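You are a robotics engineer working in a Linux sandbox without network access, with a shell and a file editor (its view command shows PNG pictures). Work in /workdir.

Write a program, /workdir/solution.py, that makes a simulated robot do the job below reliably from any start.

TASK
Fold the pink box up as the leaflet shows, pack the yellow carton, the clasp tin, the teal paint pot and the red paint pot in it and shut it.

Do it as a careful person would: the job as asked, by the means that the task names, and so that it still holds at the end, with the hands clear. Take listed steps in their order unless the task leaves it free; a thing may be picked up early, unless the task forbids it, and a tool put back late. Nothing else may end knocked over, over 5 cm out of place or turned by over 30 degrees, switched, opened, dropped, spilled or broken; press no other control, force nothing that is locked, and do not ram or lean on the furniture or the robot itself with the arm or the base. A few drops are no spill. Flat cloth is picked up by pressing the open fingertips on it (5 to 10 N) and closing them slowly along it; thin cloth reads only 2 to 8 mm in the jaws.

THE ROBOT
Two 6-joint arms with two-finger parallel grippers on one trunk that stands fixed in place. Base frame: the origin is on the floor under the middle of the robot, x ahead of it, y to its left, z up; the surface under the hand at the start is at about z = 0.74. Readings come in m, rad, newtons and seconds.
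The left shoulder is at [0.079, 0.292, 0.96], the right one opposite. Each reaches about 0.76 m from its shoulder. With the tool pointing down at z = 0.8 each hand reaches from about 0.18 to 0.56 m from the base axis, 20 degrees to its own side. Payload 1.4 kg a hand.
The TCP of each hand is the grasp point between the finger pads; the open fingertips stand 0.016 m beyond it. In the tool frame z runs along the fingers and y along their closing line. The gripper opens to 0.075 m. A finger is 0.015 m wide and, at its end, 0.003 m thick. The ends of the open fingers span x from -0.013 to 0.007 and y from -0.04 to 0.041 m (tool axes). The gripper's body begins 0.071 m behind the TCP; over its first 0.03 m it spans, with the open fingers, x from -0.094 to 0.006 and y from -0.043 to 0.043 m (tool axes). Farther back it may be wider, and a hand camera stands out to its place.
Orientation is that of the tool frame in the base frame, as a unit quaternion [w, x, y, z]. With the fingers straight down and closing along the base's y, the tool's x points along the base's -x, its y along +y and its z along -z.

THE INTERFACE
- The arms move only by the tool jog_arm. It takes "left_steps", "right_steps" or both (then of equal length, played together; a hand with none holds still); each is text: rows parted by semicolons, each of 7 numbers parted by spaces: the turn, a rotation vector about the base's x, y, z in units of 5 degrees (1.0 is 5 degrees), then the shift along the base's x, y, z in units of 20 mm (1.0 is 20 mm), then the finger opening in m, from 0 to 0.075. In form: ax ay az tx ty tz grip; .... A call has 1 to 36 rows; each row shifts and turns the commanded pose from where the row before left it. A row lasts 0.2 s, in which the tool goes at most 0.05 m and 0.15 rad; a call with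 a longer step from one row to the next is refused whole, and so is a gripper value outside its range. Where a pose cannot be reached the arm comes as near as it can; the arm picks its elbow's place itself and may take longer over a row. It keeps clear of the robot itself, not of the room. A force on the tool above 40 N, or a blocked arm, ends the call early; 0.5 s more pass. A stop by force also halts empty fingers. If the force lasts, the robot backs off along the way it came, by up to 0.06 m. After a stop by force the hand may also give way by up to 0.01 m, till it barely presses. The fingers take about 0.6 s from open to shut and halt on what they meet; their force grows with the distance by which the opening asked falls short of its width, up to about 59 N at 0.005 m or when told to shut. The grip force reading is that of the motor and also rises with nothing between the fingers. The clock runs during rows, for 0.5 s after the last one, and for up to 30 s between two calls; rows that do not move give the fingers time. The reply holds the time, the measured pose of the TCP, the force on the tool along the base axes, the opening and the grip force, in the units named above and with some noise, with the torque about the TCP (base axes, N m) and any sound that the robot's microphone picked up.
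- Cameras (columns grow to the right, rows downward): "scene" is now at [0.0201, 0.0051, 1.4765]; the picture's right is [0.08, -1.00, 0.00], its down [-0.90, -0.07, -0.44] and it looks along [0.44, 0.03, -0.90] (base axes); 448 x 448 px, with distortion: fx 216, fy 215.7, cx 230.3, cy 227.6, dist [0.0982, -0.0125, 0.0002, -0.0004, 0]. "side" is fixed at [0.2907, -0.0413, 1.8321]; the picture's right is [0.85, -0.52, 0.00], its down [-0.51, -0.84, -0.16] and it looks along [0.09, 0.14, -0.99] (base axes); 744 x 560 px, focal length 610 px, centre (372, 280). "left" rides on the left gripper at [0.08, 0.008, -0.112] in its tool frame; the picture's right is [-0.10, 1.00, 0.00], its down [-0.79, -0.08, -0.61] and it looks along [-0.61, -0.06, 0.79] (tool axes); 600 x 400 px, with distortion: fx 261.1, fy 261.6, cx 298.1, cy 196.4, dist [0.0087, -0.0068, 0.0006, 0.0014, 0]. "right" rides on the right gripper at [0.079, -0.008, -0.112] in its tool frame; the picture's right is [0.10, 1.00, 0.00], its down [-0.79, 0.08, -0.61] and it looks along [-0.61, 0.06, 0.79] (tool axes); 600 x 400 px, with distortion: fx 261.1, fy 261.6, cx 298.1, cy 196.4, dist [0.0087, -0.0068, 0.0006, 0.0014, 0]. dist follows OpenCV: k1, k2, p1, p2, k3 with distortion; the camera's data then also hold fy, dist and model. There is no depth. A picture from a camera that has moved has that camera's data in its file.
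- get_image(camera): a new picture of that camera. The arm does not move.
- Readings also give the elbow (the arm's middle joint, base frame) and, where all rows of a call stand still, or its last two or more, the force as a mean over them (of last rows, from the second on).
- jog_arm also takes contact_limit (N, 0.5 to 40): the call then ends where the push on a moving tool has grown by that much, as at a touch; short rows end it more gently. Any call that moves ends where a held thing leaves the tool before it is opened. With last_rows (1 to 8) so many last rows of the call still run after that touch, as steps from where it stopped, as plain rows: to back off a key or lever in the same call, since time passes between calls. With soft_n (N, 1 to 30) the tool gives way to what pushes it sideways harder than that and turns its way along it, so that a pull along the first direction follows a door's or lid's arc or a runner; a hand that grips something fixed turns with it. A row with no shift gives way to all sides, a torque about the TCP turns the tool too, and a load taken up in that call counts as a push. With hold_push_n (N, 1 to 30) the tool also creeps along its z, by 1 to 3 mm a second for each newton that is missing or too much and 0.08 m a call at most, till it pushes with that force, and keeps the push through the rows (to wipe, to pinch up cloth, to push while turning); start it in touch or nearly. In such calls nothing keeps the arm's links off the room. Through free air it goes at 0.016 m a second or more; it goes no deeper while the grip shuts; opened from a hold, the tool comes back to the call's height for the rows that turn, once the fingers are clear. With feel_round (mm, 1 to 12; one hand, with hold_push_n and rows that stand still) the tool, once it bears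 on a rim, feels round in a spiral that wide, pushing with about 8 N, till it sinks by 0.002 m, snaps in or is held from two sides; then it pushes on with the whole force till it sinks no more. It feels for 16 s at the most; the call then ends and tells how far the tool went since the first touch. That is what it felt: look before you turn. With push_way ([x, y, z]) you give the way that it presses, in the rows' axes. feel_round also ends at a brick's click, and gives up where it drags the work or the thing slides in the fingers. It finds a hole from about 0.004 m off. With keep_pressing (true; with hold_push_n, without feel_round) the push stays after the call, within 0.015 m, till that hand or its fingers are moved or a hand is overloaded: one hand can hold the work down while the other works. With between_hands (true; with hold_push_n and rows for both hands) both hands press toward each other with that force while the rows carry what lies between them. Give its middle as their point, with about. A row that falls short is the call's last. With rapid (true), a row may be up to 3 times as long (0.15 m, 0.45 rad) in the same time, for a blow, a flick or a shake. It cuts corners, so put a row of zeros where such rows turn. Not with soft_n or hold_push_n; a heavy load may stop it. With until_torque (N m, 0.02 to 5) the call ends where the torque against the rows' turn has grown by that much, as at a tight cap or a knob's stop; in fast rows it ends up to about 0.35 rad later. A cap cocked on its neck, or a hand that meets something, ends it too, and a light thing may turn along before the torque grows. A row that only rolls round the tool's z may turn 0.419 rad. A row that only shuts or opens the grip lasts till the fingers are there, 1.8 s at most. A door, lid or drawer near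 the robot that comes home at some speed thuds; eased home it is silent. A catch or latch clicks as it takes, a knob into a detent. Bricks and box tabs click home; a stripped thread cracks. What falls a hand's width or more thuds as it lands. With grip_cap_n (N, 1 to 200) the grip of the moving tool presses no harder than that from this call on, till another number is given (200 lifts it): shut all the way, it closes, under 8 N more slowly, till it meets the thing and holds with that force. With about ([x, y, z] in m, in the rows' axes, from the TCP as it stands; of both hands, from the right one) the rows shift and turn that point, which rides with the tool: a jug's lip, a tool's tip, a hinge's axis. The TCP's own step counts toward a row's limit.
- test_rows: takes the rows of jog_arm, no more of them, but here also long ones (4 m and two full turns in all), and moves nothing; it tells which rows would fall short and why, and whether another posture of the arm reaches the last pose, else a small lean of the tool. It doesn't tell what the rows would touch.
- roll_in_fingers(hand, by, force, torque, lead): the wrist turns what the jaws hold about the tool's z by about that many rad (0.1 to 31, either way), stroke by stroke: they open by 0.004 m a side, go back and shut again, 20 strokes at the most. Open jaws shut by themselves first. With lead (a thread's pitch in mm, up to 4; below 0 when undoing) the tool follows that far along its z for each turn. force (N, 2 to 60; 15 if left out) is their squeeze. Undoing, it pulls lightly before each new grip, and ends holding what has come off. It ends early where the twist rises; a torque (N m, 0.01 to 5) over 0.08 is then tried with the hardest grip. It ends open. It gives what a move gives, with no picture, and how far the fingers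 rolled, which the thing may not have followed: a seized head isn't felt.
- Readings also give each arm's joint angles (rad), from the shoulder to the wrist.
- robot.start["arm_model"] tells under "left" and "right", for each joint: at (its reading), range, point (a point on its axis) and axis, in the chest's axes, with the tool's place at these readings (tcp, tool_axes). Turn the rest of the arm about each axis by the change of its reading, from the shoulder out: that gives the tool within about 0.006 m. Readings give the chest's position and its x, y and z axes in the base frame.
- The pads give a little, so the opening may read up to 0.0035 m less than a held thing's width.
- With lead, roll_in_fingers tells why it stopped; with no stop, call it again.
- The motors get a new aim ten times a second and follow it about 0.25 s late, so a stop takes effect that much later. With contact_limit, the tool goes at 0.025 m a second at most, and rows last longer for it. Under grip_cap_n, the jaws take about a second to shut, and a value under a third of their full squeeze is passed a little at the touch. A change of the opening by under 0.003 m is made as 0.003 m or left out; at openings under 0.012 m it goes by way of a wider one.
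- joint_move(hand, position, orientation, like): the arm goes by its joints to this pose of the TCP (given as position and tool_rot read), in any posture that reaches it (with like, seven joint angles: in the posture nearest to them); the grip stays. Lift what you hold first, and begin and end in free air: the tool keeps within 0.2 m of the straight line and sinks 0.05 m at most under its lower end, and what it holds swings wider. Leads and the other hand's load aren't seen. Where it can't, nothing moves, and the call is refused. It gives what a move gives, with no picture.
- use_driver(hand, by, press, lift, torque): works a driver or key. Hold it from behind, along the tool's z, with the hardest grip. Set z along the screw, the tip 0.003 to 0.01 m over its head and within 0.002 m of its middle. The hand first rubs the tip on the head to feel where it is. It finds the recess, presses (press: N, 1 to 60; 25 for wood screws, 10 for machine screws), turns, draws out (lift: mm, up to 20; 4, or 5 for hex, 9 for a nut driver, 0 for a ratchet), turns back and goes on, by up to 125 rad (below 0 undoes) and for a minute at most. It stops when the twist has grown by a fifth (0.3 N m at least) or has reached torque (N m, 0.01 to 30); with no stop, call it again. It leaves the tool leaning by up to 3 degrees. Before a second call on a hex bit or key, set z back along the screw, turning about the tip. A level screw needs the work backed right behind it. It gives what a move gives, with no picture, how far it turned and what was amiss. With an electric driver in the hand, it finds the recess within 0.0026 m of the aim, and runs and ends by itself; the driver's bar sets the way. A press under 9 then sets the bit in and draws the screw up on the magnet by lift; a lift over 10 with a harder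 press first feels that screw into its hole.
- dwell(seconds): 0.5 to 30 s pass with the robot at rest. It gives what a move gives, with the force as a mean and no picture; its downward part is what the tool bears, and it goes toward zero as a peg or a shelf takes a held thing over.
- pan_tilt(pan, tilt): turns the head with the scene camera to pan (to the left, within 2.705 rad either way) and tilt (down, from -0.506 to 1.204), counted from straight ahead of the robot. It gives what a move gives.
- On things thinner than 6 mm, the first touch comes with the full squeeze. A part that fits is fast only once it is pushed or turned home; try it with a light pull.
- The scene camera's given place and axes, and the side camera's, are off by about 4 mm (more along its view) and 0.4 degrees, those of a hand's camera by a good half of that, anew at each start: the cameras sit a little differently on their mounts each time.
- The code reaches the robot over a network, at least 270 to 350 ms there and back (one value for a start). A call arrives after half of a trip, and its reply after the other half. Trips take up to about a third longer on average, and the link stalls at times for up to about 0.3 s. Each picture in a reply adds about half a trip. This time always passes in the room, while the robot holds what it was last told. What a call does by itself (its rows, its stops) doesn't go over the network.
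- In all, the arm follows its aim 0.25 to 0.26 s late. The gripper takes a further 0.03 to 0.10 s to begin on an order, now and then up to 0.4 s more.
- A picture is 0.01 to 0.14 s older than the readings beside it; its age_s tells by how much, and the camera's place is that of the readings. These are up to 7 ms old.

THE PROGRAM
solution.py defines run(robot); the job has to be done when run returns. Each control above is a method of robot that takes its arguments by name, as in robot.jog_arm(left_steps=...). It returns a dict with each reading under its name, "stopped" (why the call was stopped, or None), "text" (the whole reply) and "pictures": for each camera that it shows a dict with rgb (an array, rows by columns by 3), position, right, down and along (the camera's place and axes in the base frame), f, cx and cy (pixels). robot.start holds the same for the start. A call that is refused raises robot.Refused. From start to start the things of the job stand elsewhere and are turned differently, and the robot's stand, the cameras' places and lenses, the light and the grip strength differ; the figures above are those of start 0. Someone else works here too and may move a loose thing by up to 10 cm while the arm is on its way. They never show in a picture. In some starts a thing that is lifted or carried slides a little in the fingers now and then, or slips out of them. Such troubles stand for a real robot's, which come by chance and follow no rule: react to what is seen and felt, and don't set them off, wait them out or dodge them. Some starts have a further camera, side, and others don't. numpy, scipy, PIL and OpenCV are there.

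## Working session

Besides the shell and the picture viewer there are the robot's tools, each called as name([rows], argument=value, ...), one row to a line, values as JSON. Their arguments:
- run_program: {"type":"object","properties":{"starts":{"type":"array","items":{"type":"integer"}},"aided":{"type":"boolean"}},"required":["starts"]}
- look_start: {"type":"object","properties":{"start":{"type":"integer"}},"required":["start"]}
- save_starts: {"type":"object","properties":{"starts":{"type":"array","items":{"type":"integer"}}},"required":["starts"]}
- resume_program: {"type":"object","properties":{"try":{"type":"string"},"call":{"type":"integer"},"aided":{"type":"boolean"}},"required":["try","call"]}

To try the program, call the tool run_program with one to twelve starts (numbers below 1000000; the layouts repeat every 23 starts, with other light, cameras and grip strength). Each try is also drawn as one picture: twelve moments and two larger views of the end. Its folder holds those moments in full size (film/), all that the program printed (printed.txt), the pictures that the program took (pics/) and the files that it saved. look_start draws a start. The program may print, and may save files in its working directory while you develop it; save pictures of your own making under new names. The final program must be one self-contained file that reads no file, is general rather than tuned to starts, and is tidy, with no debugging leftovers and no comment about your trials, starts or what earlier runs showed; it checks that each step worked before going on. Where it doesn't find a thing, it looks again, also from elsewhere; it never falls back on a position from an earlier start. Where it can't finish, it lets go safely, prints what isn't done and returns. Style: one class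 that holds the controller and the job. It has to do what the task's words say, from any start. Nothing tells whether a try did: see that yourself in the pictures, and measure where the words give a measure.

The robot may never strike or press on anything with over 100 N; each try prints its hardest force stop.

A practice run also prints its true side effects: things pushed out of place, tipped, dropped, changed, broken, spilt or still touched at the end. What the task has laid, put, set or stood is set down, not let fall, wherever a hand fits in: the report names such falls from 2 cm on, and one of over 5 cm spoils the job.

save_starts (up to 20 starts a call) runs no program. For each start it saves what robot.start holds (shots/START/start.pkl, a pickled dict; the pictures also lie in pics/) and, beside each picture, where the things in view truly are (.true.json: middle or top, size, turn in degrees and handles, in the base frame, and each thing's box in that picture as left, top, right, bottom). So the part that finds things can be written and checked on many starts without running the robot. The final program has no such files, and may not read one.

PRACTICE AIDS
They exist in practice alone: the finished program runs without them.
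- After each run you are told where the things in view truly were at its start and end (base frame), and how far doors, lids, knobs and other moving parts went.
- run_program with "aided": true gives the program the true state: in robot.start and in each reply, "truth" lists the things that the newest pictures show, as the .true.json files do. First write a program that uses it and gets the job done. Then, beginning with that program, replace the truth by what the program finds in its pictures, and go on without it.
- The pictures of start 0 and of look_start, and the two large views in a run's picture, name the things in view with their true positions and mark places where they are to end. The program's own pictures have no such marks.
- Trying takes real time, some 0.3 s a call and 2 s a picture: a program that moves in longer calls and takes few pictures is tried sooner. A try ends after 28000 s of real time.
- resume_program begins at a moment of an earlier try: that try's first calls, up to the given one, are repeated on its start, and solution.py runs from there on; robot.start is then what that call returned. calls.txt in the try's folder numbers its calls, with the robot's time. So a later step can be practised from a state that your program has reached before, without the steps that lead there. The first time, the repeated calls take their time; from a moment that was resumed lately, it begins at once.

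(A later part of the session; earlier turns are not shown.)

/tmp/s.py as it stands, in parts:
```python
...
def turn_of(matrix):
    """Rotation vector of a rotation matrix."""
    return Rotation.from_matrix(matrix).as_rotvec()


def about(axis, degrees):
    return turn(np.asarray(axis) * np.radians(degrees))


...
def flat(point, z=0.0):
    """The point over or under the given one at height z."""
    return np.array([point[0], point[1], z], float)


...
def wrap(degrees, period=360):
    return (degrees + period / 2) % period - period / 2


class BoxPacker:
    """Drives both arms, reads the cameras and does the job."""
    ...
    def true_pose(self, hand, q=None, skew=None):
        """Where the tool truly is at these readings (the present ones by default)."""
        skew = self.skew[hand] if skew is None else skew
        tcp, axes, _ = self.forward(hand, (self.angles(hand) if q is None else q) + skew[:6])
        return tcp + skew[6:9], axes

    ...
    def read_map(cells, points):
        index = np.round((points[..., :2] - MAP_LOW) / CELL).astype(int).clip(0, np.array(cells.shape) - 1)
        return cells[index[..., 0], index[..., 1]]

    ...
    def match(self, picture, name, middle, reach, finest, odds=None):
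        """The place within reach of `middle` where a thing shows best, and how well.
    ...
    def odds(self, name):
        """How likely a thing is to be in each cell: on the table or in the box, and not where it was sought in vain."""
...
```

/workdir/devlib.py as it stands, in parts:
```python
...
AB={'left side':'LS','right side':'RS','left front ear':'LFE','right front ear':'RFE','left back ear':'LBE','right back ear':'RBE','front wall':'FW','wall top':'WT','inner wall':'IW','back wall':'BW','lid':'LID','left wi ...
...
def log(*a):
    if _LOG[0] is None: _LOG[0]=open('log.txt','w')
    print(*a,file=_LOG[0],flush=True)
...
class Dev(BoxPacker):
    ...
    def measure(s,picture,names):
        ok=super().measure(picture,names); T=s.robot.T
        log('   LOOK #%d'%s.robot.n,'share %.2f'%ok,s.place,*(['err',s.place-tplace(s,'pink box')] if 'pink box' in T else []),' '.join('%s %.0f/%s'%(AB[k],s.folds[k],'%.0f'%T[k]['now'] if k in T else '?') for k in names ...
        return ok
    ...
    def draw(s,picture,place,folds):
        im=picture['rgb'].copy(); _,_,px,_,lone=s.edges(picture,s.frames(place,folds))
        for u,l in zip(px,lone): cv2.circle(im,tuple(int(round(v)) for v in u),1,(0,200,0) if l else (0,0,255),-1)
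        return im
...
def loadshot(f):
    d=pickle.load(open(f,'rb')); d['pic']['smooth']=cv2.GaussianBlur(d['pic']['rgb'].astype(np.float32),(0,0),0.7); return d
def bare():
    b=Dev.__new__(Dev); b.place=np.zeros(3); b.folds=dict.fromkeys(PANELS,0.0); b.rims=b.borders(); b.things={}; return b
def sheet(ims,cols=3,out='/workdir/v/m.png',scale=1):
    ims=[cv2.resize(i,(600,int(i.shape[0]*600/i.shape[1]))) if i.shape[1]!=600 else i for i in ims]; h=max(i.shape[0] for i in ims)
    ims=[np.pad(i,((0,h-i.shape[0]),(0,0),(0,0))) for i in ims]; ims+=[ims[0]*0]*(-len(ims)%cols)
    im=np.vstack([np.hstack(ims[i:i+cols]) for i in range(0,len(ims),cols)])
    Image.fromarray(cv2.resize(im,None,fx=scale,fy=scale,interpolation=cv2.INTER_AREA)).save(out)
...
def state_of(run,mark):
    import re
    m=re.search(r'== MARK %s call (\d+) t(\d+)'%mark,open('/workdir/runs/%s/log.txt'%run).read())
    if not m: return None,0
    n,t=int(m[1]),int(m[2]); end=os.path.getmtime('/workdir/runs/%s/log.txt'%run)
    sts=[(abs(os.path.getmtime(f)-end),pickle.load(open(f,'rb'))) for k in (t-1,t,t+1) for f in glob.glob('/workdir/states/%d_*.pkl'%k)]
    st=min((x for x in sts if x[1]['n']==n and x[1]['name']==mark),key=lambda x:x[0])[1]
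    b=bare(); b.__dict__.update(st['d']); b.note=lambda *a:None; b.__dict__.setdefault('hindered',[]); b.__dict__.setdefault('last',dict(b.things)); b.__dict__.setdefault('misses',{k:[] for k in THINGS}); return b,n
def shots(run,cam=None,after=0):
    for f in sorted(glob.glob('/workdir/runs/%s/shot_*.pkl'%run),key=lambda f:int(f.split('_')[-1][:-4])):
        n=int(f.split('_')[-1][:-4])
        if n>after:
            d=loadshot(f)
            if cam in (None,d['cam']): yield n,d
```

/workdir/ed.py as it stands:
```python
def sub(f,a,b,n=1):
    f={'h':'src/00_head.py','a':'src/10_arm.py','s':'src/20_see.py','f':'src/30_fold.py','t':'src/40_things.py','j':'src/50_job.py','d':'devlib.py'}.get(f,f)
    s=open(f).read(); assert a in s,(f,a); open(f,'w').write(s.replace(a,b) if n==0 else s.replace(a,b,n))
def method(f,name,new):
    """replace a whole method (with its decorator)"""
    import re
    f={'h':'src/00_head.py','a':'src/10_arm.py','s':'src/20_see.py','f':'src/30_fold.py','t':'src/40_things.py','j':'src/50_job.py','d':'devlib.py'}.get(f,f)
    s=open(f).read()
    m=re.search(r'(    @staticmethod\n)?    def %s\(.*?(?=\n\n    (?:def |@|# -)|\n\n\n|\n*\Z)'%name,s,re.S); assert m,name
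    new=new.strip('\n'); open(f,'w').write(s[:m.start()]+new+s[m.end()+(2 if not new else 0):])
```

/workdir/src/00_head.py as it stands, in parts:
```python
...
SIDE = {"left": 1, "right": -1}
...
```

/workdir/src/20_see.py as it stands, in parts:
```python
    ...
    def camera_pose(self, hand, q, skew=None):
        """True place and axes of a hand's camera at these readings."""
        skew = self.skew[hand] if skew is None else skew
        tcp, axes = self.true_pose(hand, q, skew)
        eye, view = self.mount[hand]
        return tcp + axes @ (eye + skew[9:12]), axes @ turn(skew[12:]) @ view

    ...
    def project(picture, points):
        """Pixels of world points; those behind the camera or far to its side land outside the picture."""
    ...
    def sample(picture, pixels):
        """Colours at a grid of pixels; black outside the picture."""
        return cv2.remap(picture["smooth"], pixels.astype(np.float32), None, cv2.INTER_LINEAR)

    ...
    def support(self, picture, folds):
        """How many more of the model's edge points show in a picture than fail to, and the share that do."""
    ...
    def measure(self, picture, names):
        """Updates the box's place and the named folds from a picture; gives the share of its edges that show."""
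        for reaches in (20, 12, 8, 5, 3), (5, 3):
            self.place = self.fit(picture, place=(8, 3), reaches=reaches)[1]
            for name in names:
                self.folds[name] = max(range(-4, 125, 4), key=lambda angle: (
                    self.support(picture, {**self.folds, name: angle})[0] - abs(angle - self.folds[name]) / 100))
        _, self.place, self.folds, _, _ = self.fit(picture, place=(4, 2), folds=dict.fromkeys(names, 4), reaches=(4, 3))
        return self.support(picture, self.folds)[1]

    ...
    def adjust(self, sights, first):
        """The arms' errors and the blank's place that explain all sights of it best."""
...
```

```bash
cd /workdir && cat > bench.py <<'E'
"""replays calibration and looks of logged runs with the present src"""
import os; os.environ['OMP_NUM_THREADS']=os.environ['OPENBLAS_NUM_THREADS']='1'
from devlib import *
import re,sys
cv2.setNumThreads(1)
RAB={v:k for k,v in AB.items()}
def variant(v):
    if v=='0': return
    def contrast(self, picture, pixels, normals, lone, reach):
        offsets = np.arange(-reach - 2.5, reach + 2.6, 0.5)
        colours = self.sample(picture, pixels[:, None] + normals[:, None] * offsets[:, None]) + 8
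        logs = np.log(colours)
        step = logs[:, 3:-7] - logs[:, 7:-3]
        if v=='G': w=((colours[:,3:-7,1]-205)/25).clip(0,0.8)
        if v=='R': w=((colours[:,3:-7,0]-220)/30).clip(0,0.8)
        if v=='R2': w=((colours[:,3:-7,0]-215)/50).clip(0,0.6)
        outline = (1.25 * step[..., 0] - step[..., 1] + w*step[...,1].clip(0)) / 0.08
        shade = np.abs(step.mean(-1)) / 0.05
        light = colours[..., 0] > 0.3 * np.percentile(picture["smooth"][::8, ::8, 0], 90)
        open_view = light[:, :-10] & light[:, 10:]
        in_view = (open_view.mean(1) > 0.5) & (colours.min((1, 2)) < 248)
        return offsets[5:-5], np.where(lone[:, None], outline, shade) * open_view, in_view
    BoxPacker.contrast=contrast
def one(run,verbose=False):
    L=open('runs/%s/log.txt'%run).read()
    b,end=state_of(run,'survey')
    if b is None: return
    b.skew={h:np.zeros(15) for h in SIDE}; b.folds=dict.fromkeys(PANELS,0.0)
    S=list(shots(run)); sights=[]; first=None; ag=[]
    for n,d in S:
        if n>end: break
        if d['cam']=='scene': continue
        h=d['cam']; p=d['pic']
        if first is None: first=d['place'].copy(); b.place=first.copy()
        p['eye'],p['view']=b.camera_pose(h,p['q'])
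        seen,_,_,information,agree=b.fit(p,camera=(15,0.06),reaches=(36,30,20,12,8,5,3,3)); ag.append(agree)
        if agree>50:
            lever=np.eye(6); lever[:3,3:]=np.cross(np.eye(3),seen['eye']-b.true_pose(h,p['q'])[0]).T
            doubt=np.linalg.inv(information)+lever@np.diag([0.8]*3+[0.003]*3)**2@lever.T
            sights.append((h,p['q'],b.place.copy(),seen['eye'],seen['view'],np.linalg.inv(np.linalg.cholesky(doubt))))
            b.adjust(sights,first)
        T0=d['T']
    res={h:[] for h in SIDE}
    for h,q,assumed,eye,view,weight in sights:
        swing=about(EZ,b.place[2]-assumed[2]); oe,ov=b.camera_pose(h,q)
        res[h].append(np.linalg.norm(weight@np.r_[flat(b.place)+swing@(eye-flat(assumed))-oe,turn_of(swing@view@ov.T)]))
    t=T0['pink box']; gauge=b.place-np.array([t['centre'][0]*1e3,t['centre'][1]*1e3,t['yaw']]); gauge[2]=wrap(gauge[2])
    looks={int(m[1]):m[2] for m in re.finditer(r'LOOK #(\d+) share.*\]([^\]\n]*)',L)}
    E={h:[] for h in SIDE}; sh=[]; fe=[]
    for n,d in S:
        if n not in looks or d['cam']=='scene' or 'LID' in looks[n] or 'FW' in looks[n]: continue
        h=d['cam']; p=d['pic']; p['eye'],p['view']=b.camera_pose(h,p['q'])
        names=[RAB[k] for k in looks[n].split()[::2]]
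        b.place=d['place'].copy(); b.folds=dict(d['folds'])
        s=BoxPacker.measure(b,p,names); sh.append(s); t=d['T']['pink box']
        e=b.place-np.array([t['centre'][0]*1e3,t['centre'][1]*1e3,t['yaw']])-gauge; e[2]=wrap(e[2])
        f=[b.folds[k]-d['T'][k]['now'] for k in names if k in d['T']]; fe+=f
        E[h].append(e)
        if verbose: print('  ',n,h,'%.2f'%s,e,[(AB[k],round(b.folds[k]),round(d['T'][k]['now'])) for k in names if k in d['T']])
    fe=np.abs(fe) if fe else np.zeros(1)
    print('%-13s'%run,'sights',*[len(res[h]) for h in SIDE],'agree %3.0f'%np.mean(ag),'res',*['%.1f/%.1f'%(np.median(res[h]),max(res[h])) for h in SIDE if res[h]],
      '| share %.2f min %.2f'%(np.mean(sh),min(sh)) if sh else '', '| err',*['%s %.1f'%(h[0],np.sqrt((np.array(E[h])[:,:2]**2).sum(1).mean())) for h in SIDE if E[h]],'| folds med %.1f max %.0f'%(np.median(fe),fe.max()),flush=True)
if __name__=='__main__':
    variant(sys.argv[1])
    for run in sys.argv[2:]: one(run,len(sys.argv)==3)
E
R="092_start122 065_start72 077_start92 068_start80 077_start95 083_start103 065_start66 065_start75 083_start111 077_start96 083_start98 077_start91"
(timeout 560 python bench.py 0 $R > /tmp/b0.txt 2>&1 & timeout 560 python bench.py R $R > /tmp/bR.txt 2>&1; wait); cat /tmp/b0.txt; echo; cat /tmp/bR.txt
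```

```text
092_start122  sights 8 6 agree 107 res 1.9/4.5 5.5/11.7 | share 0.54 min 0.16 | err l 2.3 r 6.3 | folds med 2.8 max 78
065_start72   sights 4 8 agree  99 res 1.6/2.9 2.1/3.0 | share 0.79 min 0.62 | err r 2.6 | folds med 0.3 max 4
077_start92   sights 5 8 agree 122 res 2.5/15.7 2.0/3.0 | share 0.81 min 0.74 | err r 2.5 | folds med 1.5 max 17
068_start80   sights 8 6 agree 128 res 2.1/3.6 1.8/4.2 | share 0.71 min 0.21 | err l 3.0 r 10.9 | folds med 3.0 max 18
077_start95   sights 6 8 agree 105 res 1.9/3.0 2.8/21.2 | share 0.70 min 0.44 | err l 1.9 r 3.5 | folds med 1.4 max 9
083_start103  sights 8 8 agree 154 res 2.4/3.2 1.9/2.8 | share 0.81 min 0.75 | err r 2.6 | folds med 1.6 max 5
065_start66   sights 8 8 agree 143 res 2.5/3.4 1.7/2.1 | share 0.81 min 0.68 | err r 2.1 | folds med 1.2 max 5
065_start75   sights 8 7 agree 147 res 2.0/3.6 2.3/31.3 | share 0.83 min 0.73 | err r 3.1 | folds med 1.3 max 12
083_start111  sights 8 8 agree 143 res 1.6/2.3 2.3/25.4 | share 0.86 min 0.63 | err r 2.5 | folds med 1.1 max 16
077_start96   sights 8 8 agree 157 res 1.5/3.1 2.0/3.5 | share 0.91 min 0.78 | err r 3.0 | folds med 1.4 max 18
083_start98   sights 8 8 agree 176 res 2.1/3.2 1.6/3.2 | share 0.85 min 0.27 | err r 12.2 | folds med 1.8 max 18
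077_start91   sights 8 7 agree 162 res 3.2/5.1 1.5/1.9 | share 0.90 min 0.80 | err r 2.0 | folds med 2.3 max 17

092_start122  sights 8 8 agree 169 res 2.0/5.3 2.0/38.4 | share 0.81 min 0.61 | err l 2.1 r 2.0 | folds med 2.1 max 20
065_start72   sights 5 8 agree 131 res 3.3/76.3 2.0/3.3 | share 0.90 min 0.80 | err r 2.4 | folds med 0.7 max 4
077_start92   sights 7 8 agree 154 res 2.2/3.5 2.3/3.6 | share 0.89 min 0.81 | err r 2.3 | folds med 0.9 max 18
068_start80   sights 8 8 agree 170 res 2.3/7.4 2.1/3.9 | share 0.84 min 0.34 | err l 2.6 r 9.9 | folds med 1.7 max 35
077_start95   sights 7 8 agree 146 res 1.5/2.0 2.4/3.6 | share 0.89 min 0.82 | err l 2.5 r 2.3 | folds med 2.0 max 24
083_start103  sights 8 8 agree 175 res 2.0/3.6 1.8/2.6 | share 0.81 min 0.75 | err r 2.6 | folds med 1.3 max 5
065_start66   sights 8 8 agree 164 res 2.3/4.2 1.8/2.8 | share 0.86 min 0.77 | err r 2.2 | folds med 0.8 max 6
065_start75   sights 8 8 agree 172 res 1.7/4.0 2.0/3.2 | share 0.90 min 0.84 | err r 2.4 | folds med 1.1 max 38
083_start111  sights 8 8 agree 165 res 1.9/2.4 1.5/1.8 | share 0.94 min 0.89 | err r 2.0 | folds med 0.7 max 4
077_start96   sights 8 8 agree 157 res 1.7/3.1 2.2/3.4 | share 0.93 min 0.83 | err r 3.2 | folds med 1.9 max 17
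083_start98   sights 8 8 agree 178 res 2.1/3.1 2.0/3.4 | share 0.88 min 0.29 | err r 12.1 | folds med 1.3 max 18
077_start91   sights 8 7 agree 167 res 3.1/5.6 1.6/1.8 | share 0.92 min 0.86 | err r 2.2 | folds med 0.9 max 5
```

```bash
cd /workdir && R="092_start122 065_start72 077_start92 068_start80 077_start95 083_start103 065_start66 065_start75 083_start111 077_start96 083_start98 077_start91"
(timeout 500 python bench.py G $R > /tmp/bG.txt 2>&1 & timeout 500 python bench.py R2 $R > /tmp/bR2.txt 2>&1; wait); cat /tmp/bG.txt; echo; cat /tmp/bR2.txt; for r in 065_start75 068_start80 077_start95; do python bench.py R $r | grep "("; done
```

```text
092_start122  sights 8 8 agree 168 res 1.9/5.1 1.9/37.9 | share 0.81 min 0.61 | err l 2.1 r 1.9 | folds med 1.2 max 12
065_start72   sights 5 8 agree 129 res 3.0/76.2 2.1/3.2 | share 0.91 min 0.85 | err r 2.4 | folds med 0.4 max 4
077_start92   sights 7 8 agree 151 res 2.0/4.0 2.3/4.3 | share 0.86 min 0.79 | err r 2.4 | folds med 1.2 max 18
068_start80   sights 8 8 agree 157 res 3.4/10.8 3.0/26.5 | share 0.84 min 0.25 | err l 2.7 r 11.0 | folds med 0.8 max 18
077_start95   sights 7 8 agree 145 res 1.3/2.1 2.5/3.7 | share 0.90 min 0.82 | err l 2.4 r 2.3 | folds med 1.5 max 4
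083_start103  sights 8 8 agree 168 res 3.9/9.3 1.9/2.7 | share 0.81 min 0.75 | err r 2.6 | folds med 1.5 max 5
065_start66   sights 8 8 agree 162 res 2.3/4.3 1.6/2.8 | share 0.85 min 0.78 | err r 2.2 | folds med 0.7 max 6
065_start75   sights 8 8 agree 171 res 1.7/3.8 2.2/3.0 | share 0.90 min 0.82 | err r 2.3 | folds med 0.7 max 4
083_start111  sights 8 8 agree 161 res 1.7/2.5 1.7/2.2 | share 0.92 min 0.84 | err r 2.0 | folds med 0.7 max 5
077_start96   sights 8 8 agree 157 res 1.6/4.0 2.1/3.7 | share 0.91 min 0.81 | err r 2.8 | folds med 1.7 max 18
083_start98   sights 8 8 agree 175 res 2.2/3.1 2.0/3.1 | share 0.86 min 0.27 | err r 12.1 | folds med 0.6 max 18
077_start91   sights 8 7 agree 163 res 2.8/5.6 1.3/1.6 | share 0.90 min 0.81 | err r 2.1 | folds med 2.6 max 17

092_start122  sights 8 8 agree 166 res 2.0/5.2 2.0/39.0 | share 0.77 min 0.50 | err l 2.2 r 1.9 | folds med 2.4 max 79
065_start72   sights 6 8 agree 142 res 1.0/2.4 2.0/3.2 | share 0.89 min 0.79 | err r 2.4 | folds med 0.7 max 4
077_start92   sights 7 8 agree 153 res 2.2/3.5 2.1/3.4 | share 0.89 min 0.81 | err r 2.3 | folds med 1.1 max 18
068_start80   sights 8 8 agree 167 res 2.2/7.2 2.2/10.3 | share 0.82 min 0.25 | err l 2.5 r 10.6 | folds med 1.8 max 34
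077_start95   sights 7 8 agree 144 res 1.5/1.9 2.4/3.6 | share 0.87 min 0.79 | err l 2.5 r 2.3 | folds med 2.0 max 24
083_start103  sights 8 8 agree 169 res 2.8/40.1 1.9/2.7 | share 0.81 min 0.75 | err r 2.6 | folds med 1.3 max 5
065_start66   sights 8 8 agree 162 res 2.4/4.2 1.7/2.8 | share 0.85 min 0.78 | err r 2.2 | folds med 0.5 max 6
065_start75   sights 8 8 agree 168 res 1.7/3.9 2.0/3.1 | share 0.90 min 0.83 | err r 2.3 | folds med 1.1 max 38
083_start111  sights 8 8 agree 162 res 1.8/2.4 1.5/1.8 | share 0.94 min 0.89 | err r 2.0 | folds med 0.8 max 6
077_start96   sights 8 8 agree 158 res 1.5/3.1 2.2/3.2 | share 0.92 min 0.82 | err r 3.1 | folds med 1.6 max 17
083_start98   sights 8 8 agree 179 res 2.1/3.2 2.0/3.4 | share 0.88 min 0.29 | err r 12.1 | folds med 0.6 max 18
077_start91   sights 8 7 agree 167 res 3.0/5.6 1.6/1.7 | share 0.92 min 0.85 | err r 2.1 | folds med 1.3 max 17
   101 right 0.99 [-0.9 -2.   0.1] [('LS', 21, 21), ('RS', 15, 13)]
   132 right 0.90 [-0.9 -1.4  0.1] [('LS', 82, 81), ('RS', 82, 82)]
   186 right 0.85 [-2.6  1.5 -0.2] [('RFE', 77, 78), ('RBE', 79, 83), ('LFE', 81, 80), ('LBE', 84, 83)]
   242 right 0.98 [-2.5 -0.9  0.8] [('BW', 17, 16)]
   274 right 0.85 [-0.7 -0.8  0.3] [('LW', 119, 100)]
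   300 right 0.96 [-0.7 -1.6  0.6] [('RW', 104, 99)]
   313 right 0.91 [-3.1  0.7 -0.1] [('BW', 14, 14)]
   331 right 0.95 [-3.5 -1.7 -0.2] [('FL', 89, 51)]
   142 right 0.99 [ 0.3 -0.2  0.1] [('LS', 21, 21), ('RS', 14, 13)]
   174 right 0.92 [ 0.6  1.5 -0.2] [('LS', 77, 76), ('RS', 81, 83)]
   231 right 0.84 [ 0.1  2.7 -0.8] [('RFE', 95, 77), ('RBE', 77, 81), ('LFE', 79, 79), ('LBE', 84, 84)]
   290 right 0.98 [-1.2  0.2  0.2] [('BW', 17, 17)]
   319 right 0.85 [1.7 0.5 0.2] [('LW', 120, 100)]
   345 right 0.81 [ 1.8 -0.5  0.2] [('RW', 126, 100)]
   359 right 0.93 [-2.5  2.1  0.3] [('BW', 14, 14)]
   380 right 0.92 [-2.5 -1.3 -0.1] [('FL', 91, 56)]
   131 right 0.95 [ 1.2 -0.1  0.1] [('LS', 18, 21), ('RS', 14, 14)]
   139 right 0.99 [2.2 0.5 0.1] [('LS', 23, 21), ('RS', 15, 14)]
   166 right 0.89 [ 1.7  2.1 -0.2] [('LS', 74, 71), ('RS', 106, 82)]
   218 right 0.93 [-0.4  0.9  0.1] [('RFE', 79, 78), ('RBE', 85, 85), ('LFE', 80, 79), ('LBE', 89, 88)]
   290 right 0.94 [ 0.6 -0.   0.7] [('BW', 16, 16)]
   317 right 0.84 [2.1 0.1 0.4] [('LW', 117, 100)]
   342 right 0.85 [ 1.3  0.5 -0.2] [('RW', 123, 99)]
   355 right 0.86 [-2.   1.4 -0.3] [('BW', 15, 14)]
   374 right 0.91 [-2.7 -2.7 -0.1] [('FL', 52, 49)]
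```

```bash
cd /workdir && python - <<'E'
s=open('bench.py').read()
s=s.replace("""        outline = (1.25 * step[..., 0] - step[..., 1] + w*step[...,1].clip(0)) / 0.08
""","""        cap=9
        if v=='Rc': w=((colours[:,3:-7,0]-220)/30).clip(0,0.8); cap=0.1
        if v=='Rd': w=((colours[:,3:-7,0]-215)/30).clip(0,1); cap=0.06
        if v=='C': w=0.8; cap=0.06
        outline = (1.25 * step[..., 0] - step[..., 1] + w*step[...,1].clip(0,cap)) / 0.08
""")
open('bench.py','w').write(s)
E
R="092_start122 065_start72 077_start92 068_start80 077_start95 083_start103 065_start66 065_start75 083_start111 077_start96 083_start98 077_start91"
(timeout 280 python bench.py Rc $R > /tmp/b1.txt 2>&1 & timeout 280 python bench.py Rd $R > /tmp/b2.txt 2>&1; wait); cat /tmp/b1.txt; echo; cat /tmp/b2.txt; timeout 280 python bench.py C $R
```

```text
092_start122  sights 8 8 agree 170 res 1.9/5.2 1.9/3.7 | share 0.78 min 0.56 | err l 2.0 r 1.4 | folds med 1.3 max 23
065_start72   sights 7 8 agree 146 res 2.4/33.6 1.9/3.3 | share 0.89 min 0.78 | err r 2.4 | folds med 0.6 max 4
077_start92   sights 7 8 agree 155 res 2.3/4.0 2.2/3.4 | share 0.89 min 0.81 | err r 2.3 | folds med 1.1 max 18
068_start80   sights 8 8 agree 173 res 2.0/4.2 2.3/3.7 | share 0.83 min 0.26 | err l 2.9 r 10.7 | folds med 1.6 max 25
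077_start95   sights 7 8 agree 146 res 1.6/2.2 2.5/3.7 | share 0.88 min 0.78 | err l 2.5 r 2.5 | folds med 2.0 max 24
083_start103  sights 8 8 agree 175 res 2.1/3.4 1.8/2.6 | share 0.81 min 0.75 | err r 2.6 | folds med 1.4 max 5
065_start66   sights 8 8 agree 163 res 2.4/4.4 1.8/2.7 | share 0.85 min 0.76 | err r 2.2 | folds med 0.8 max 7
065_start75   sights 8 8 agree 173 res 1.9/3.9 2.1/3.3 | share 0.90 min 0.83 | err r 2.2 | folds med 0.8 max 19
083_start111  sights 8 8 agree 163 res 1.8/2.2 1.4/2.0 | share 0.93 min 0.88 | err r 1.9 | folds med 0.7 max 4
077_start96   sights 8 8 agree 158 res 1.5/3.9 2.1/3.1 | share 0.92 min 0.80 | err r 3.0 | folds med 0.8 max 17
083_start98   sights 8 8 agree 179 res 2.1/3.0 1.9/3.3 | share 0.87 min 0.29 | err r 12.1 | folds med 0.8 max 18
077_start91   sights 8 7 agree 167 res 3.2/5.5 1.5/1.7 | share 0.92 min 0.85 | err r 2.2 | folds med 1.0 max 4

092_start122  sights 8 8 agree 168 res 1.9/5.0 2.1/4.0 | share 0.77 min 0.56 | err l 2.0 r 1.6 | folds med 1.6 max 25
065_start72   sights 8 8 agree 148 res 2.0/8.2 2.0/3.3 | share 0.89 min 0.81 | err r 2.4 | folds med 0.6 max 4
077_start92   sights 7 8 agree 156 res 2.5/3.6 2.1/3.3 | share 0.89 min 0.81 | err r 2.3 | folds med 1.2 max 18
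068_start80   sights 8 8 agree 175 res 2.1/4.2 2.1/3.3 | share 0.82 min 0.25 | err l 2.9 r 10.7 | folds med 1.3 max 25
077_start95   sights 7 8 agree 146 res 1.8/2.1 2.5/3.7 | share 0.87 min 0.78 | err l 2.5 r 2.7 | folds med 2.0 max 25
083_start103  sights 8 8 agree 175 res 2.3/3.2 1.7/2.6 | share 0.81 min 0.76 | err r 2.6 | folds med 1.6 max 5
065_start66   sights 8 8 agree 163 res 2.6/4.4 1.8/2.7 | share 0.85 min 0.77 | err r 2.2 | folds med 0.6 max 6
065_start75   sights 8 8 agree 175 res 1.9/4.1 2.2/3.4 | share 0.89 min 0.82 | err r 2.2 | folds med 0.9 max 20
083_start111  sights 8 8 agree 164 res 1.8/2.2 1.5/1.9 | share 0.93 min 0.87 | err r 1.9 | folds med 0.9 max 4
077_start96   sights 8 8 agree 158 res 1.5/4.1 2.0/3.4 | share 0.92 min 0.79 | err r 3.0 | folds med 1.9 max 18
083_start98   sights 8 8 agree 180 res 2.0/2.9 1.8/3.2 | share 0.87 min 0.30 | err r 12.2 | folds med 0.7 max 18
077_start91   sights 8 7 agree 166 res 3.1/5.5 1.6/1.7 | share 0.92 min 0.84 | err r 2.1 | folds med 1.7 max 17
092_start122  sights 8 8 agree 163 res 2.1/29.1 2.0/2.6 | share 0.74 min 0.48 | err l 2.1 r 2.9 | folds med 1.7 max 26
065_start72   sights 7 8 agree 141 res 2.1/23.4 2.0/3.1 | share 0.90 min 0.84 | err r 2.4 | folds med 0.7 max 19
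077_start92   sights 7 8 agree 149 res 2.3/35.8 1.8/3.0 | share 0.89 min 0.83 | err r 2.6 | folds med 2.1 max 20
068_start80   sights 8 8 agree 172 res 2.0/3.7 2.4/18.8 | share 0.82 min 0.28 | err l 2.8 r 10.9 | folds med 3.3 max 18
077_start95   sights 7 8 agree 142 res 2.1/2.4 2.7/3.7 | share 0.85 min 0.77 | err l 2.1 r 3.3 | folds med 1.2 max 21
083_start103  sights 8 8 agree 177 res 2.4/3.4 2.0/2.7 | share 0.88 min 0.83 | err r 2.5 | folds med 1.5 max 16
065_start66   sights 8 8 agree 164 res 2.8/3.6 1.7/2.1 | share 0.90 min 0.84 | err r 2.2 | folds med 0.9 max 20
065_start75   sights 8 8 agree 170 res 2.0/3.7 2.2/27.1 | share 0.90 min 0.81 | err r 2.3 | folds med 1.0 max 16
083_start111  sights 8 8 agree 160 res 1.6/2.3 1.5/1.8 | share 0.93 min 0.89 | err r 2.0 | folds med 1.2 max 5
077_start96   sights 8 8 agree 159 res 1.6/3.1 2.0/3.5 | share 0.92 min 0.83 | err r 3.1 | folds med 1.7 max 18
083_start98   sights 8 8 agree 179 res 2.1/3.2 1.6/3.2 | share 0.88 min 0.36 | err r 12.2 | folds med 2.2 max 18
077_start91   sights 8 8 agree 166 res 3.2/5.0 1.8/14.8 | share 0.92 min 0.86 | err r 2.4 | folds med 2.0 max 19
```

```bash
cd /workdir && cat > e6.py <<'E'
from ed import *
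method('s','contrast','''
    def contrast(self, picture, pixels, normals, lone, reach):
        """Offsets across each edge and how much the picture looks like that edge there (1: clearly).

        Card that shines loses its pink, so there its brightness counts too.
        """
        offsets = np.arange(-reach - 2.5, reach + 2.6, 0.5)
        colours = self.sample(picture, pixels[:, None] + normals[:, None] * offsets[:, None]) + 8
        logs = np.log(colours)
        step = logs[:, 3:-7] - logs[:, 7:-3]
        shine = ((colours[:, 3:-7, 0] - 215) / 30).clip(0, 1) * step[..., 1].clip(0, 0.06)
        outline = (1.25 * step[..., 0] - step[..., 1] + shine) / 0.08
        shade = np.abs(step.mean(-1)) / 0.05
        light = colours[..., 0] > 0.3 * np.percentile(picture["smooth"][::8, ::8, 0], 90)
        open_view = light[:, :-10] & light[:, 10:]
        in_view = (open_view.mean(1) > 0.5) & (colours.min((1, 2)) < 248)
        return offsets[5:-5], np.where(lone[:, None], outline, shade) * open_view, in_view
''')
E
python e6.py
python - <<'E'
s=open('/workdir/bench.py').read()
s=s.replace("if v=='C':","if v=='old': w=0\n        if v=='C':")
open('/workdir/bench.py','w').write(s)
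E
R=$(cut -d' ' -f1 /tmp/v2.txt | tr '\n' ' ')
(python bench.py old $R > /tmp/b_old.txt 2>&1 & python bench.py 0 $R > /tmp/b_new.txt 2>&1; wait); wc -l /tmp/b_old.txt /tmp/b_new.txt
```

```text
Still running in the background as job /tmp/bash_jobs.1000/1ceef08631eb (pid 15658).
```

```bash
cd /workdir && cat > v4.py <<'E'
from devlib import *
b,n0=state_of('092_start122','fold_flap')
print(b.last,b.things)
ims=[]
for n,d in shots('092_start122',after=n0):
    if n>480: break
    p=d['pic']
    t=d['T']['clasp tin']; c=np.array(t['centre'])*1e3-ORIGIN
    px=b.project(p,c[None])[0]
    if d['cam']=='scene' or (0<px[0]<600 and 0<px[1]<400 and n>460):
        print(n,d['cam'],px,b.match(p,'clasp tin',c,8,4.0 if d['cam']=='scene' else 1.3),b.read_map(b.odds('clasp tin'),c))
        im=p['rgb'].copy()
        if d['cam']=='scene':
            x,y=px.astype(int); im=cv2.resize(np.pad(im,((60,60),(90,90),(0,0)))[y:y+120,x:x+180],(600,400),interpolation=cv2.INTER_CUBIC)
        ims.append(im)
sheet(ims[:6],3)
E
python v4.py
```

```text
{'teal paint pot': array([ 390.,  304., -180.]), 'red paint pot': array([ 534.,  328., -180.]), 'yellow carton': array([ 558., -260., -180.]), 'clasp tin': array([ 366., -344.,  165.])} {'teal paint pot': array([392., 308.,   0.]), 'red paint pot': array([533.5, 332.5,   0. ]), 'clasp tin': array([ 366., -344.,  165.]), 'yellow carton': array([ 558., -260., -180.])}
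443 scene [315.8 254.4] (array([ 373., -349.,    0.]), np.float64(0.09923843726040471)) 1.0
465 right [245.2 156.8] (array([ 362. , -346.5,    0. ]), np.float64(0.4854630141547232)) 1.0
467 right [299.7 177.3] (array([ 364. , -343.5,    0. ]), np.float64(0.4471457582531553)) 1.0
471 scene [315.8 254.4] (array([ 373., -349.,    0.]), np.float64(0.10062297612778437)) 1.0
479 right [240.  157.1] (array([ 362.5, -343.5,    0. ]), np.float64(0.5058462565595453)) 1.0
```

View /workdir/v/m.png

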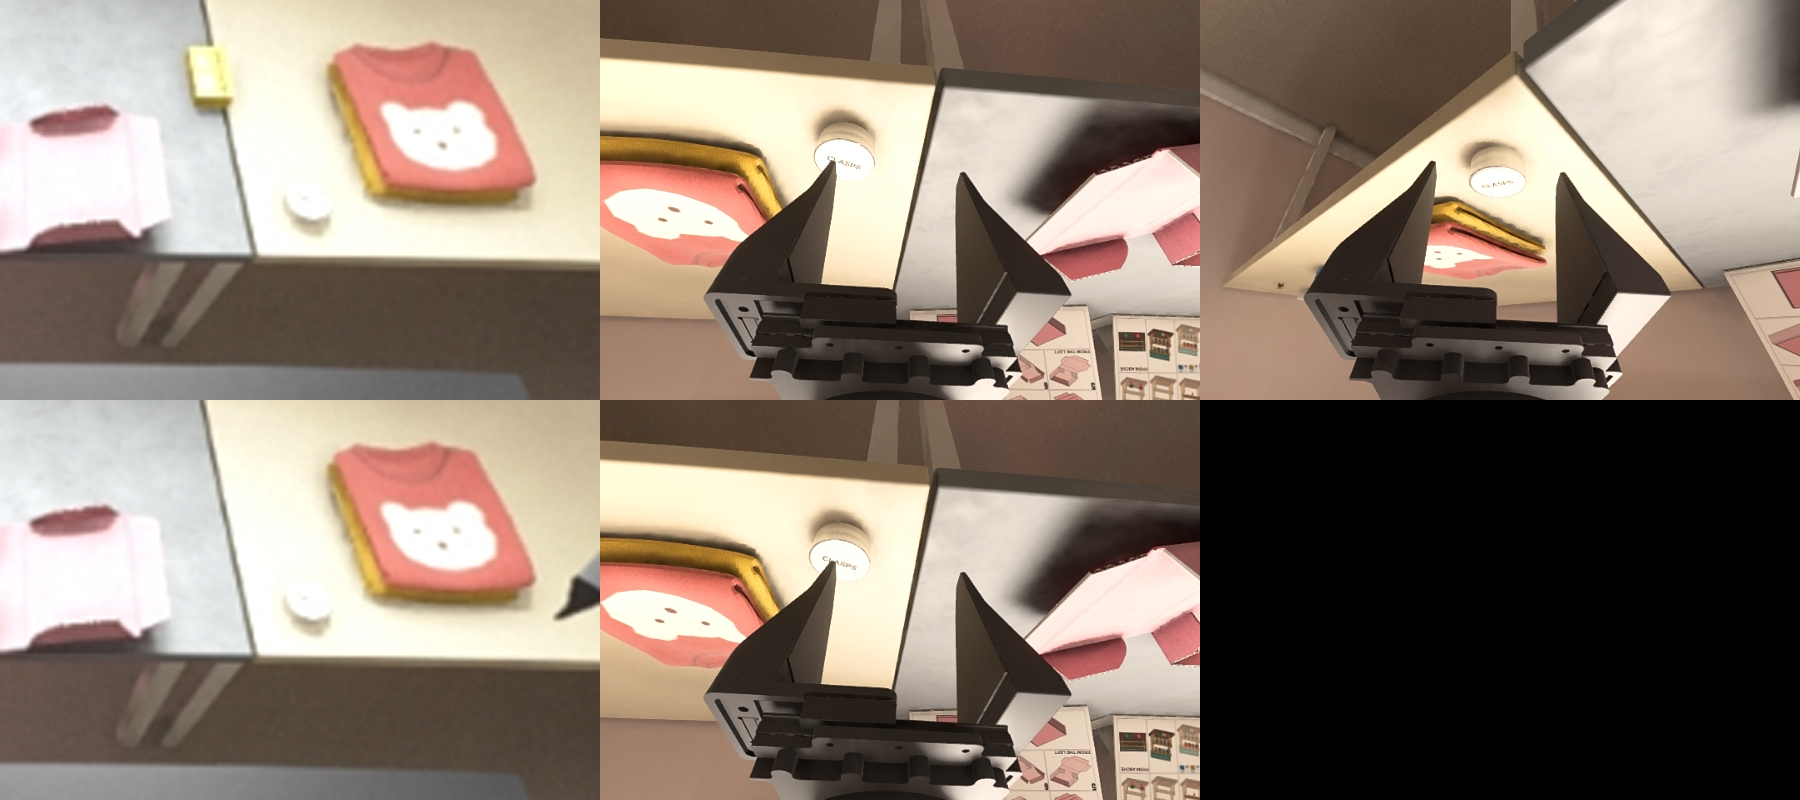

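```bash
cd /workdir && cat > cmpb.py <<'E'
import re,sys,numpy as np
def rd(f):
    o={}
    for l in open(f):
        m=re.match(r'(\S+)\s+sights (\d) (\d) agree +(\d+) res (\S+)/(\S+) (\S+)/(\S+) \| share (\S+) min (\S+) \| err(.*)\| folds med (\S+) max (\S+)',l)
        if m: o[m[1]]=[int(m[2])+int(m[3]),int(m[4]),(float(m[5])+float(m[7]))/2,max(float(m[6]),float(m[8])),float(m[9]),float(m[10]),max(map(float,m[11].split()[1::2])),float(m[12]),float(m[13])]
    return o
a,b=rd(sys.argv[1]),rd(sys.argv[2]); K=[k for k in a if k in b]
np.set_printoptions(precision=2,suppress=True,linewidth=200)
print(len(K),'sights agree resmed resmax share minshare err fmed fmax')
for o in a,b:
    A=np.array([o[k] for k in K]); print(A.mean(0),np.median(A,0),'res>10:',(A[:,3]>10).sum(),'fmax>28:',(A[:,8]>28).sum())
for k in K:
    if b[k][6]>a[k][6]+0.7 or b[k][8]>max(28,a[k][8]+8) or b[k][3]>10: print(k,np.array(a[k]),np.array(b[k]))
E
python cmpb.py /tmp/b_old.txt /tmp/b_new.txt
```

```text
72 sights agree resmed resmax share minshare err fmed fmax
[ 15.67 159.97   2.05   5.8    0.86   0.72   3.07   1.5   11.03] [ 16.   162.5    2.05   3.7    0.88   0.79   2.6    1.4    7.  ] res>10: 7 fmax>28: 2
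[ 15.86 168.31   2.05   4.26   0.9    0.78   2.89   1.33  11.69] [ 16.   168.     2.02   3.9    0.91   0.82   2.5    1.3    7.  ] res>10: 1 fmax>28: 1
060_start56 [ 15.   147.     2.1    2.8    0.92   0.86   2.8    0.8    5.  ] [ 16.   150.     2.1   22.5    0.94   0.88   2.5    0.9    5.  ]
058_start55 [ 16.   177.     1.95   4.1    0.91   0.77   3.     2.2   19.  ] [ 16.   180.     2.2    4.5    0.9    0.74   3.     2.4   98.  ]
```

```bash
cd /workdir && python bench.py 0 058_start55 | grep "(\|sights"; python bench.py old 058_start55 | grep "(\|sights"; python - <<'E'
import re
for l in open('/tmp/b_new.txt'):
    if int(l.split()[-1])>19: print(l,end='')
E
```

```text
   131 right 0.98 [ 0.4  1.4 -0.2] [('LS', 20, 21), ('RS', 19, 14)]
   165 right 0.74 [ 0.1  2.  -1. ] [('LS', 66, 63), ('RS', 107, 9)]
   195 right 0.97 [-1.   1.2 -0.2] [('LS', 80, 80), ('RS', 81, 82)]
   250 right 0.76 [-1.6 -3.   0.8] [('RFE', 97, 78), ('RBE', 82, 84), ('LFE', 78, 76), ('LBE', 76, 83)]
   299 right 0.98 [-1.4  1.2 -0.1] [('BW', 17, 17)]
   328 right 0.97 [-0.1  1.7  0.3] [('RW', 102, 99), ('LW', 102, 99)]
   342 right 0.88 [-1.4  4.2  0.6] [('BW', 15, 15)]
   356 right 0.89 [-2.8 -0.7 -0.4] [('FL', 58, 56)]
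058_start55   sights 8 8 agree 180 res 2.1/4.5 2.3/4.2 | share 0.90 min 0.74 | err r 3.0 | folds med 2.4 max 98
   131 right 0.98 [ 0.5  1.4 -0.2] [('LS', 21, 21), ('RS', 20, 14)]
   165 right 0.98 [-0.3  2.7 -1.1] [('LS', 67, 63), ('RS', 22, 9)]
   195 right 0.96 [-1.1  1.1 -0.2] [('LS', 80, 80), ('RS', 81, 82)]
   250 right 0.77 [-1.1 -2.6  0.7] [('RFE', 97, 78), ('RBE', 82, 84), ('LFE', 77, 76), ('LBE', 77, 83)]
   299 right 0.98 [-1.4  1.4 -0.1] [('BW', 17, 17)]
   328 right 0.97 [0.2 2.  0.2] [('RW', 102, 99), ('LW', 102, 99)]
   342 right 0.86 [-1.2  4.2  0.6] [('BW', 15, 15)]
   356 right 0.89 [-2.2 -0.5 -0.5] [('FL', 59, 56)]
058_start55   sights 8 8 agree 177 res 1.7/4.0 2.2/4.1 | share 0.91 min 0.77 | err r 3.0 | folds med 2.2 max 19
092_start122  sights 8 8 agree 168 res 1.9/5.0 2.1/4.0 | share 0.77 min 0.56 | err l 2.0 r 1.6 | folds med 1.6 max 25
077_start94   sights 8 8 agree 164 res 1.6/3.1 1.6/3.5 | share 0.90 min 0.83 | err r 2.5 | folds med 1.5 max 21
077_start95   sights 7 8 agree 146 res 1.8/2.1 2.5/3.7 | share 0.87 min 0.78 | err l 2.5 r 2.7 | folds med 2.0 max 25
077_start97   sights 8 8 agree 176 res 2.0/3.0 2.3/4.3 | share 0.89 min 0.81 | err r 2.8 | folds med 1.8 max 22
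068_start80   sights 8 8 agree 175 res 2.1/4.2 2.1/3.3 | share 0.82 min 0.25 | err l 2.9 r 10.7 | folds med 1.3 max 25
068_start88   sights 8 8 agree 166 res 1.7/2.4 1.9/2.6 | share 0.91 min 0.81 | err r 2.0 | folds med 1.5 max 22
065_start71   sights 8 8 agree 170 res 1.8/4.2 1.9/2.6 | share 0.93 min 0.85 | err r 2.3 | folds med 0.8 max 24
065_start75   sights 8 8 agree 175 res 1.9/4.1 2.2/3.4 | share 0.89 min 0.82 | err r 2.2 | folds med 0.9 max 20
060_start50   sights 8 8 agree 159 res 1.7/3.8 2.3/4.2 | share 0.92 min 0.74 | err r 5.4 | folds med 1.0 max 23
058_start55   sights 8 8 agree 180 res 2.1/4.5 2.3/4.2 | share 0.90 min 0.74 | err r 3.0 | folds med 2.4 max 98
```

```bash
cd /workdir && cat > e7.py <<'E'
from ed import *
sub('s','''                self.folds[name] = max(range(-4, 125, 4), key=lambda angle: (
''','''                self.folds[name] = max(range(-4, 73 if name == "flap" else 105, 4), key=lambda angle: (
''')
E
python e7.py
cat > bench2.py <<'E'
"""false accepts: panels that are not folded, measured with the prior that they are"""
from bench import *
variant(sys.argv[1]); b=bare()
tot={}; 
for run in sys.argv[2:]:
    L=open('runs/%s/log.txt'%run).read()
    looks={int(m[1]):m[2] for m in re.finditer(r'LOOK #(\d+) share.*\]([^\]\n]*)',L)}
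    for n,d in shots(run):
        if n not in looks or d['cam']=='scene': continue
        T=d['T']; k=looks[n].split()[::2]; cases=[]
        if k==['LS','RS'] and T['left side']['now']<30 and T['right side']['now']<30: cases=[({'left side':81,'right side':81},72)]
        elif k==['LS','RS'] and T['left side']['now']>65 and T['right side']['now']>65: cases=[({h+' '+e+' ear':a for h in SIDE for e,a in (('front',80),('back',88))},66)]
        elif k==['BW'] and abs(T['left wing']['now'])<10: cases=[({'left wing':90},82),({'right wing':90},82)]
        elif k==['BW']: cases=[({'flap':52},35)]
        for prior,least in cases:
            b.place=d['place'].copy(); b.folds={**d['folds'],**prior}
            if k==['BW']: b.folds['back wall']=15
            s=BoxPacker.measure(b,d['pic'],list(prior))
            for name in prior:
                key=name.split()[-1]; t=tot.setdefault(key,[0,0,0]); t[0]+=1; t[2]+=s<0.55
                if b.folds[name]>=least and s>0.55: t[1]+=1; print(run,n,name,'%.0f/%.0f share %.2f'%(b.folds[name],T[name]['now'],s),flush=True)
print(tot)
E
R=$(cut -d' ' -f1 /tmp/v2.txt | head -60| tr '\n' ' ')
(timeout 570 python bench2.py old $R > /tmp/c_old.txt 2>&1 & timeout 570 python bench2.py 0 $R > /tmp/c_new.txt 2>&1; wait); tail -n 25 /tmp/c_old.txt /tmp/c_new.txt
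```

```text
==> /tmp/c_old.txt <==
068_start74 341 flap 63/0 share 0.82
068_start81 176 right front ear 91/-22 share 0.85
068_start82 121 right side 99/13 share 0.59
068_start82 149 right front ear 91/-11 share 0.85
068_start86 157 left front ear 89/-10 share 0.63
068_start86 157 right front ear 89/-0 share 0.63
068_start86 170 right front ear 86/-6 share 0.81
068_start87 120 left side 98/21 share 0.61
068_start87 157 right front ear 90/-12 share 0.89
068_start88 362 flap 65/0 share 0.79
065_start68 127 left front ear 93/-11 share 0.80
065_start68 127 right front ear 93/-7 share 0.80
065_start69 163 right front ear 91/-14 share 0.86
065_start71 151 left front ear 90/-10 share 0.84
065_start71 151 right front ear 91/-12 share 0.84
065_start73 213 right front ear 91/-8 share 0.88
065_start75 132 right front ear 91/-10 share 0.87
065_start78 159 left front ear 96/-9 share 0.80
065_start78 159 right front ear 96/-9 share 0.80
060_start50 183 right front ear 88/-12 share 0.81
060_start50 494 flap 45/0 share 0.66
060_start56 286 flap 57/0 share 0.85
060_start57 154 left front ear 93/-9 share 0.81
060_start57 154 right front ear 93/-10 share 0.81
{'side': [128, 8, np.int64(26)], 'ear': [252, 52, np.int64(0)], 'wing': [118, 0, np.int64(0)], 'flap': [61, 8, np.int64(0)]}

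==> /tmp/c_new.txt <==
068_start86 157 right front ear 89/-0 share 0.67
068_start86 170 left front ear 90/-10 share 0.81
068_start86 170 right front ear 90/-6 share 0.81
068_start87 120 left side 98/21 share 0.69
068_start87 157 right front ear 90/-12 share 0.91
068_start88 106 left side 81/21 share 0.59
068_start88 362 flap 65/0 share 0.81
065_start66 127 left side 99/21 share 0.59
065_start68 127 left front ear 91/-11 share 0.81
065_start68 127 right front ear 90/-7 share 0.81
065_start69 163 right front ear 90/-14 share 0.87
065_start71 151 left front ear 91/-10 share 0.84
065_start71 151 right front ear 91/-12 share 0.84
065_start71 320 flap 55/0 share 0.89
065_start72 343 flap 55/0 share 0.83
065_start73 183 left side 98/21 share 0.64
065_start75 132 right front ear 91/-10 share 0.88
065_start78 159 left front ear 96/-9 share 0.81
065_start78 159 right front ear 96/-9 share 0.81
060_start50 183 right front ear 87/-12 share 0.82
060_start51 173 right back ear 76/-17 share 0.92
060_start56 135 right back ear 76/-15 share 0.77
060_start56 286 flap 58/0 share 0.86
060_start57 154 right front ear 91/-10 share 0.88
{'side': [128, 17, np.int64(4)], 'ear': [252, 60, np.int64(0)], 'wing': [118, 0, np.int64(0)], 'flap': [61, 9, np.int64(1)]}
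```

```bash
cd /workdir && cat > v5.py <<'E'
from devlib import *
b=bare(); ims=[]
EARS={h+' '+e+' ear':a for h in SIDE for e,a in (('front',80),('back',88))}
for run,n,prior in (('065_start71',151,EARS),('065_start69',163,EARS),('060_start51',173,EARS),('065_start71',320,{'flap':52}),('060_start56',286,{'flap':52}),('068_start87',120,{'left side':81,'right side':81})):
    d=loadshot('runs/%s/shot_%03d.pkl'%(run,n)); b.place=d['place'].copy(); b.folds={**d['folds'],**prior}
    if 'flap' in prior: b.folds['back wall']=15
    s=BoxPacker.measure(b,d['pic'],list(prior)); ims.append(b.draw(d['pic'],b.place,b.folds))
    print(run,n,round(s,2),[(AB[k],round(b.folds[k]),round(d['T'][k]['now'])) for k in prior],'lid',d['T']['lid']['now'])
    for k in prior: print('   ',AB[k],[round(b.support(d['pic'],{**b.folds,k:a})[0]) for a in range(-20,105,8)])
sheet(ims,3)
E
python v5.py
```

```text
065_start71 151 0.84 [('LFE', 91, -10), ('LBE', -8, -10), ('RFE', 91, -12), ('RBE', -9, -12)] lid -0.2
    LFE [93, 93, 93, 93, 92, 92, 91, 91, 91, 90, 89, 86, 80, 79, 97, 80]
    LBE [94, 104, 93, 86, 84, 83, 84, 84, 85, 85, 86, 89, 87, 85, 81, 82]
    RFE [92, 91, 91, 91, 91, 92, 91, 91, 91, 90, 90, 88, 85, 81, 96, 78]
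    RBE [94, 103, 90, 85, 83, 83, 83, 83, 84, 85, 85, 88, 86, 85, 81, 82]
065_start69 163 0.87 [('LFE', 1, -10), ('LBE', -7, -10), ('RFE', 90, -14), ('RBE', -10, -14)] lid -0.2
    LFE [87, 90, 89, 89, 88, 87, 86, 86, 85, 85, 83, 80, 75, 74, 91, 73]
    LBE [85, 96, 85, 80, 77, 76, 76, 77, 78, 79, 81, 81, 79, 78, 74, 75]
    RFE [84, 84, 84, 84, 84, 84, 84, 84, 83, 83, 82, 81, 79, 73, 89, 71]
    RBE [94, 94, 79, 74, 73, 73, 73, 72, 74, 74, 77, 77, 75, 75, 71, 72]
060_start51 173 0.92 [('LFE', -5, -7), ('LBE', -7, -7), ('RFE', -7, -17), ('RBE', 76, -17)] lid -0.2
    LFE [77, 83, 82, 80, 78, 78, 78, 77, 76, 73, 67, 65, 67, 74, 66, 67]
    LBE [74, 86, 79, 73, 69, 68, 67, 67, 67, 67, 68, 68, 70, 69, 64, 64]
    RFE [83, 82, 82, 80, 80, 80, 79, 79, 78, 77, 74, 70, 72, 76, 69, 71]
    RBE [103, 95, 83, 79, 79, 79, 78, 79, 79, 80, 80, 80, 83, 81, 80, 78]
065_start71 320 0.89 [('FL', 55, 0)] lid -0.9
    FL [160, 184, 172, 158, 155, 154, 153, 153, 156, 177, 172, 156, 154, 152, 153, 157]
060_start56 286 0.86 [('FL', 58, 0)] lid -1.0
    FL [180, 179, 154, 150, 149, 150, 149, 149, 149, 164, 166, 147, 147, 147, 146, 148]
068_start87 120 0.69 [('LS', 98, 21), ('RS', 64, 13)] lid -0.2
    LS [30, 29, 29, 29, 29, 30, 34, 36, 35, 35, 32, 32, 31, 30, 32, 44]
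    RS [33, 49, 41, 30, 23, 19, 17, 15, 15, 24, 38, 35, 15, 14, 14, 13]
```

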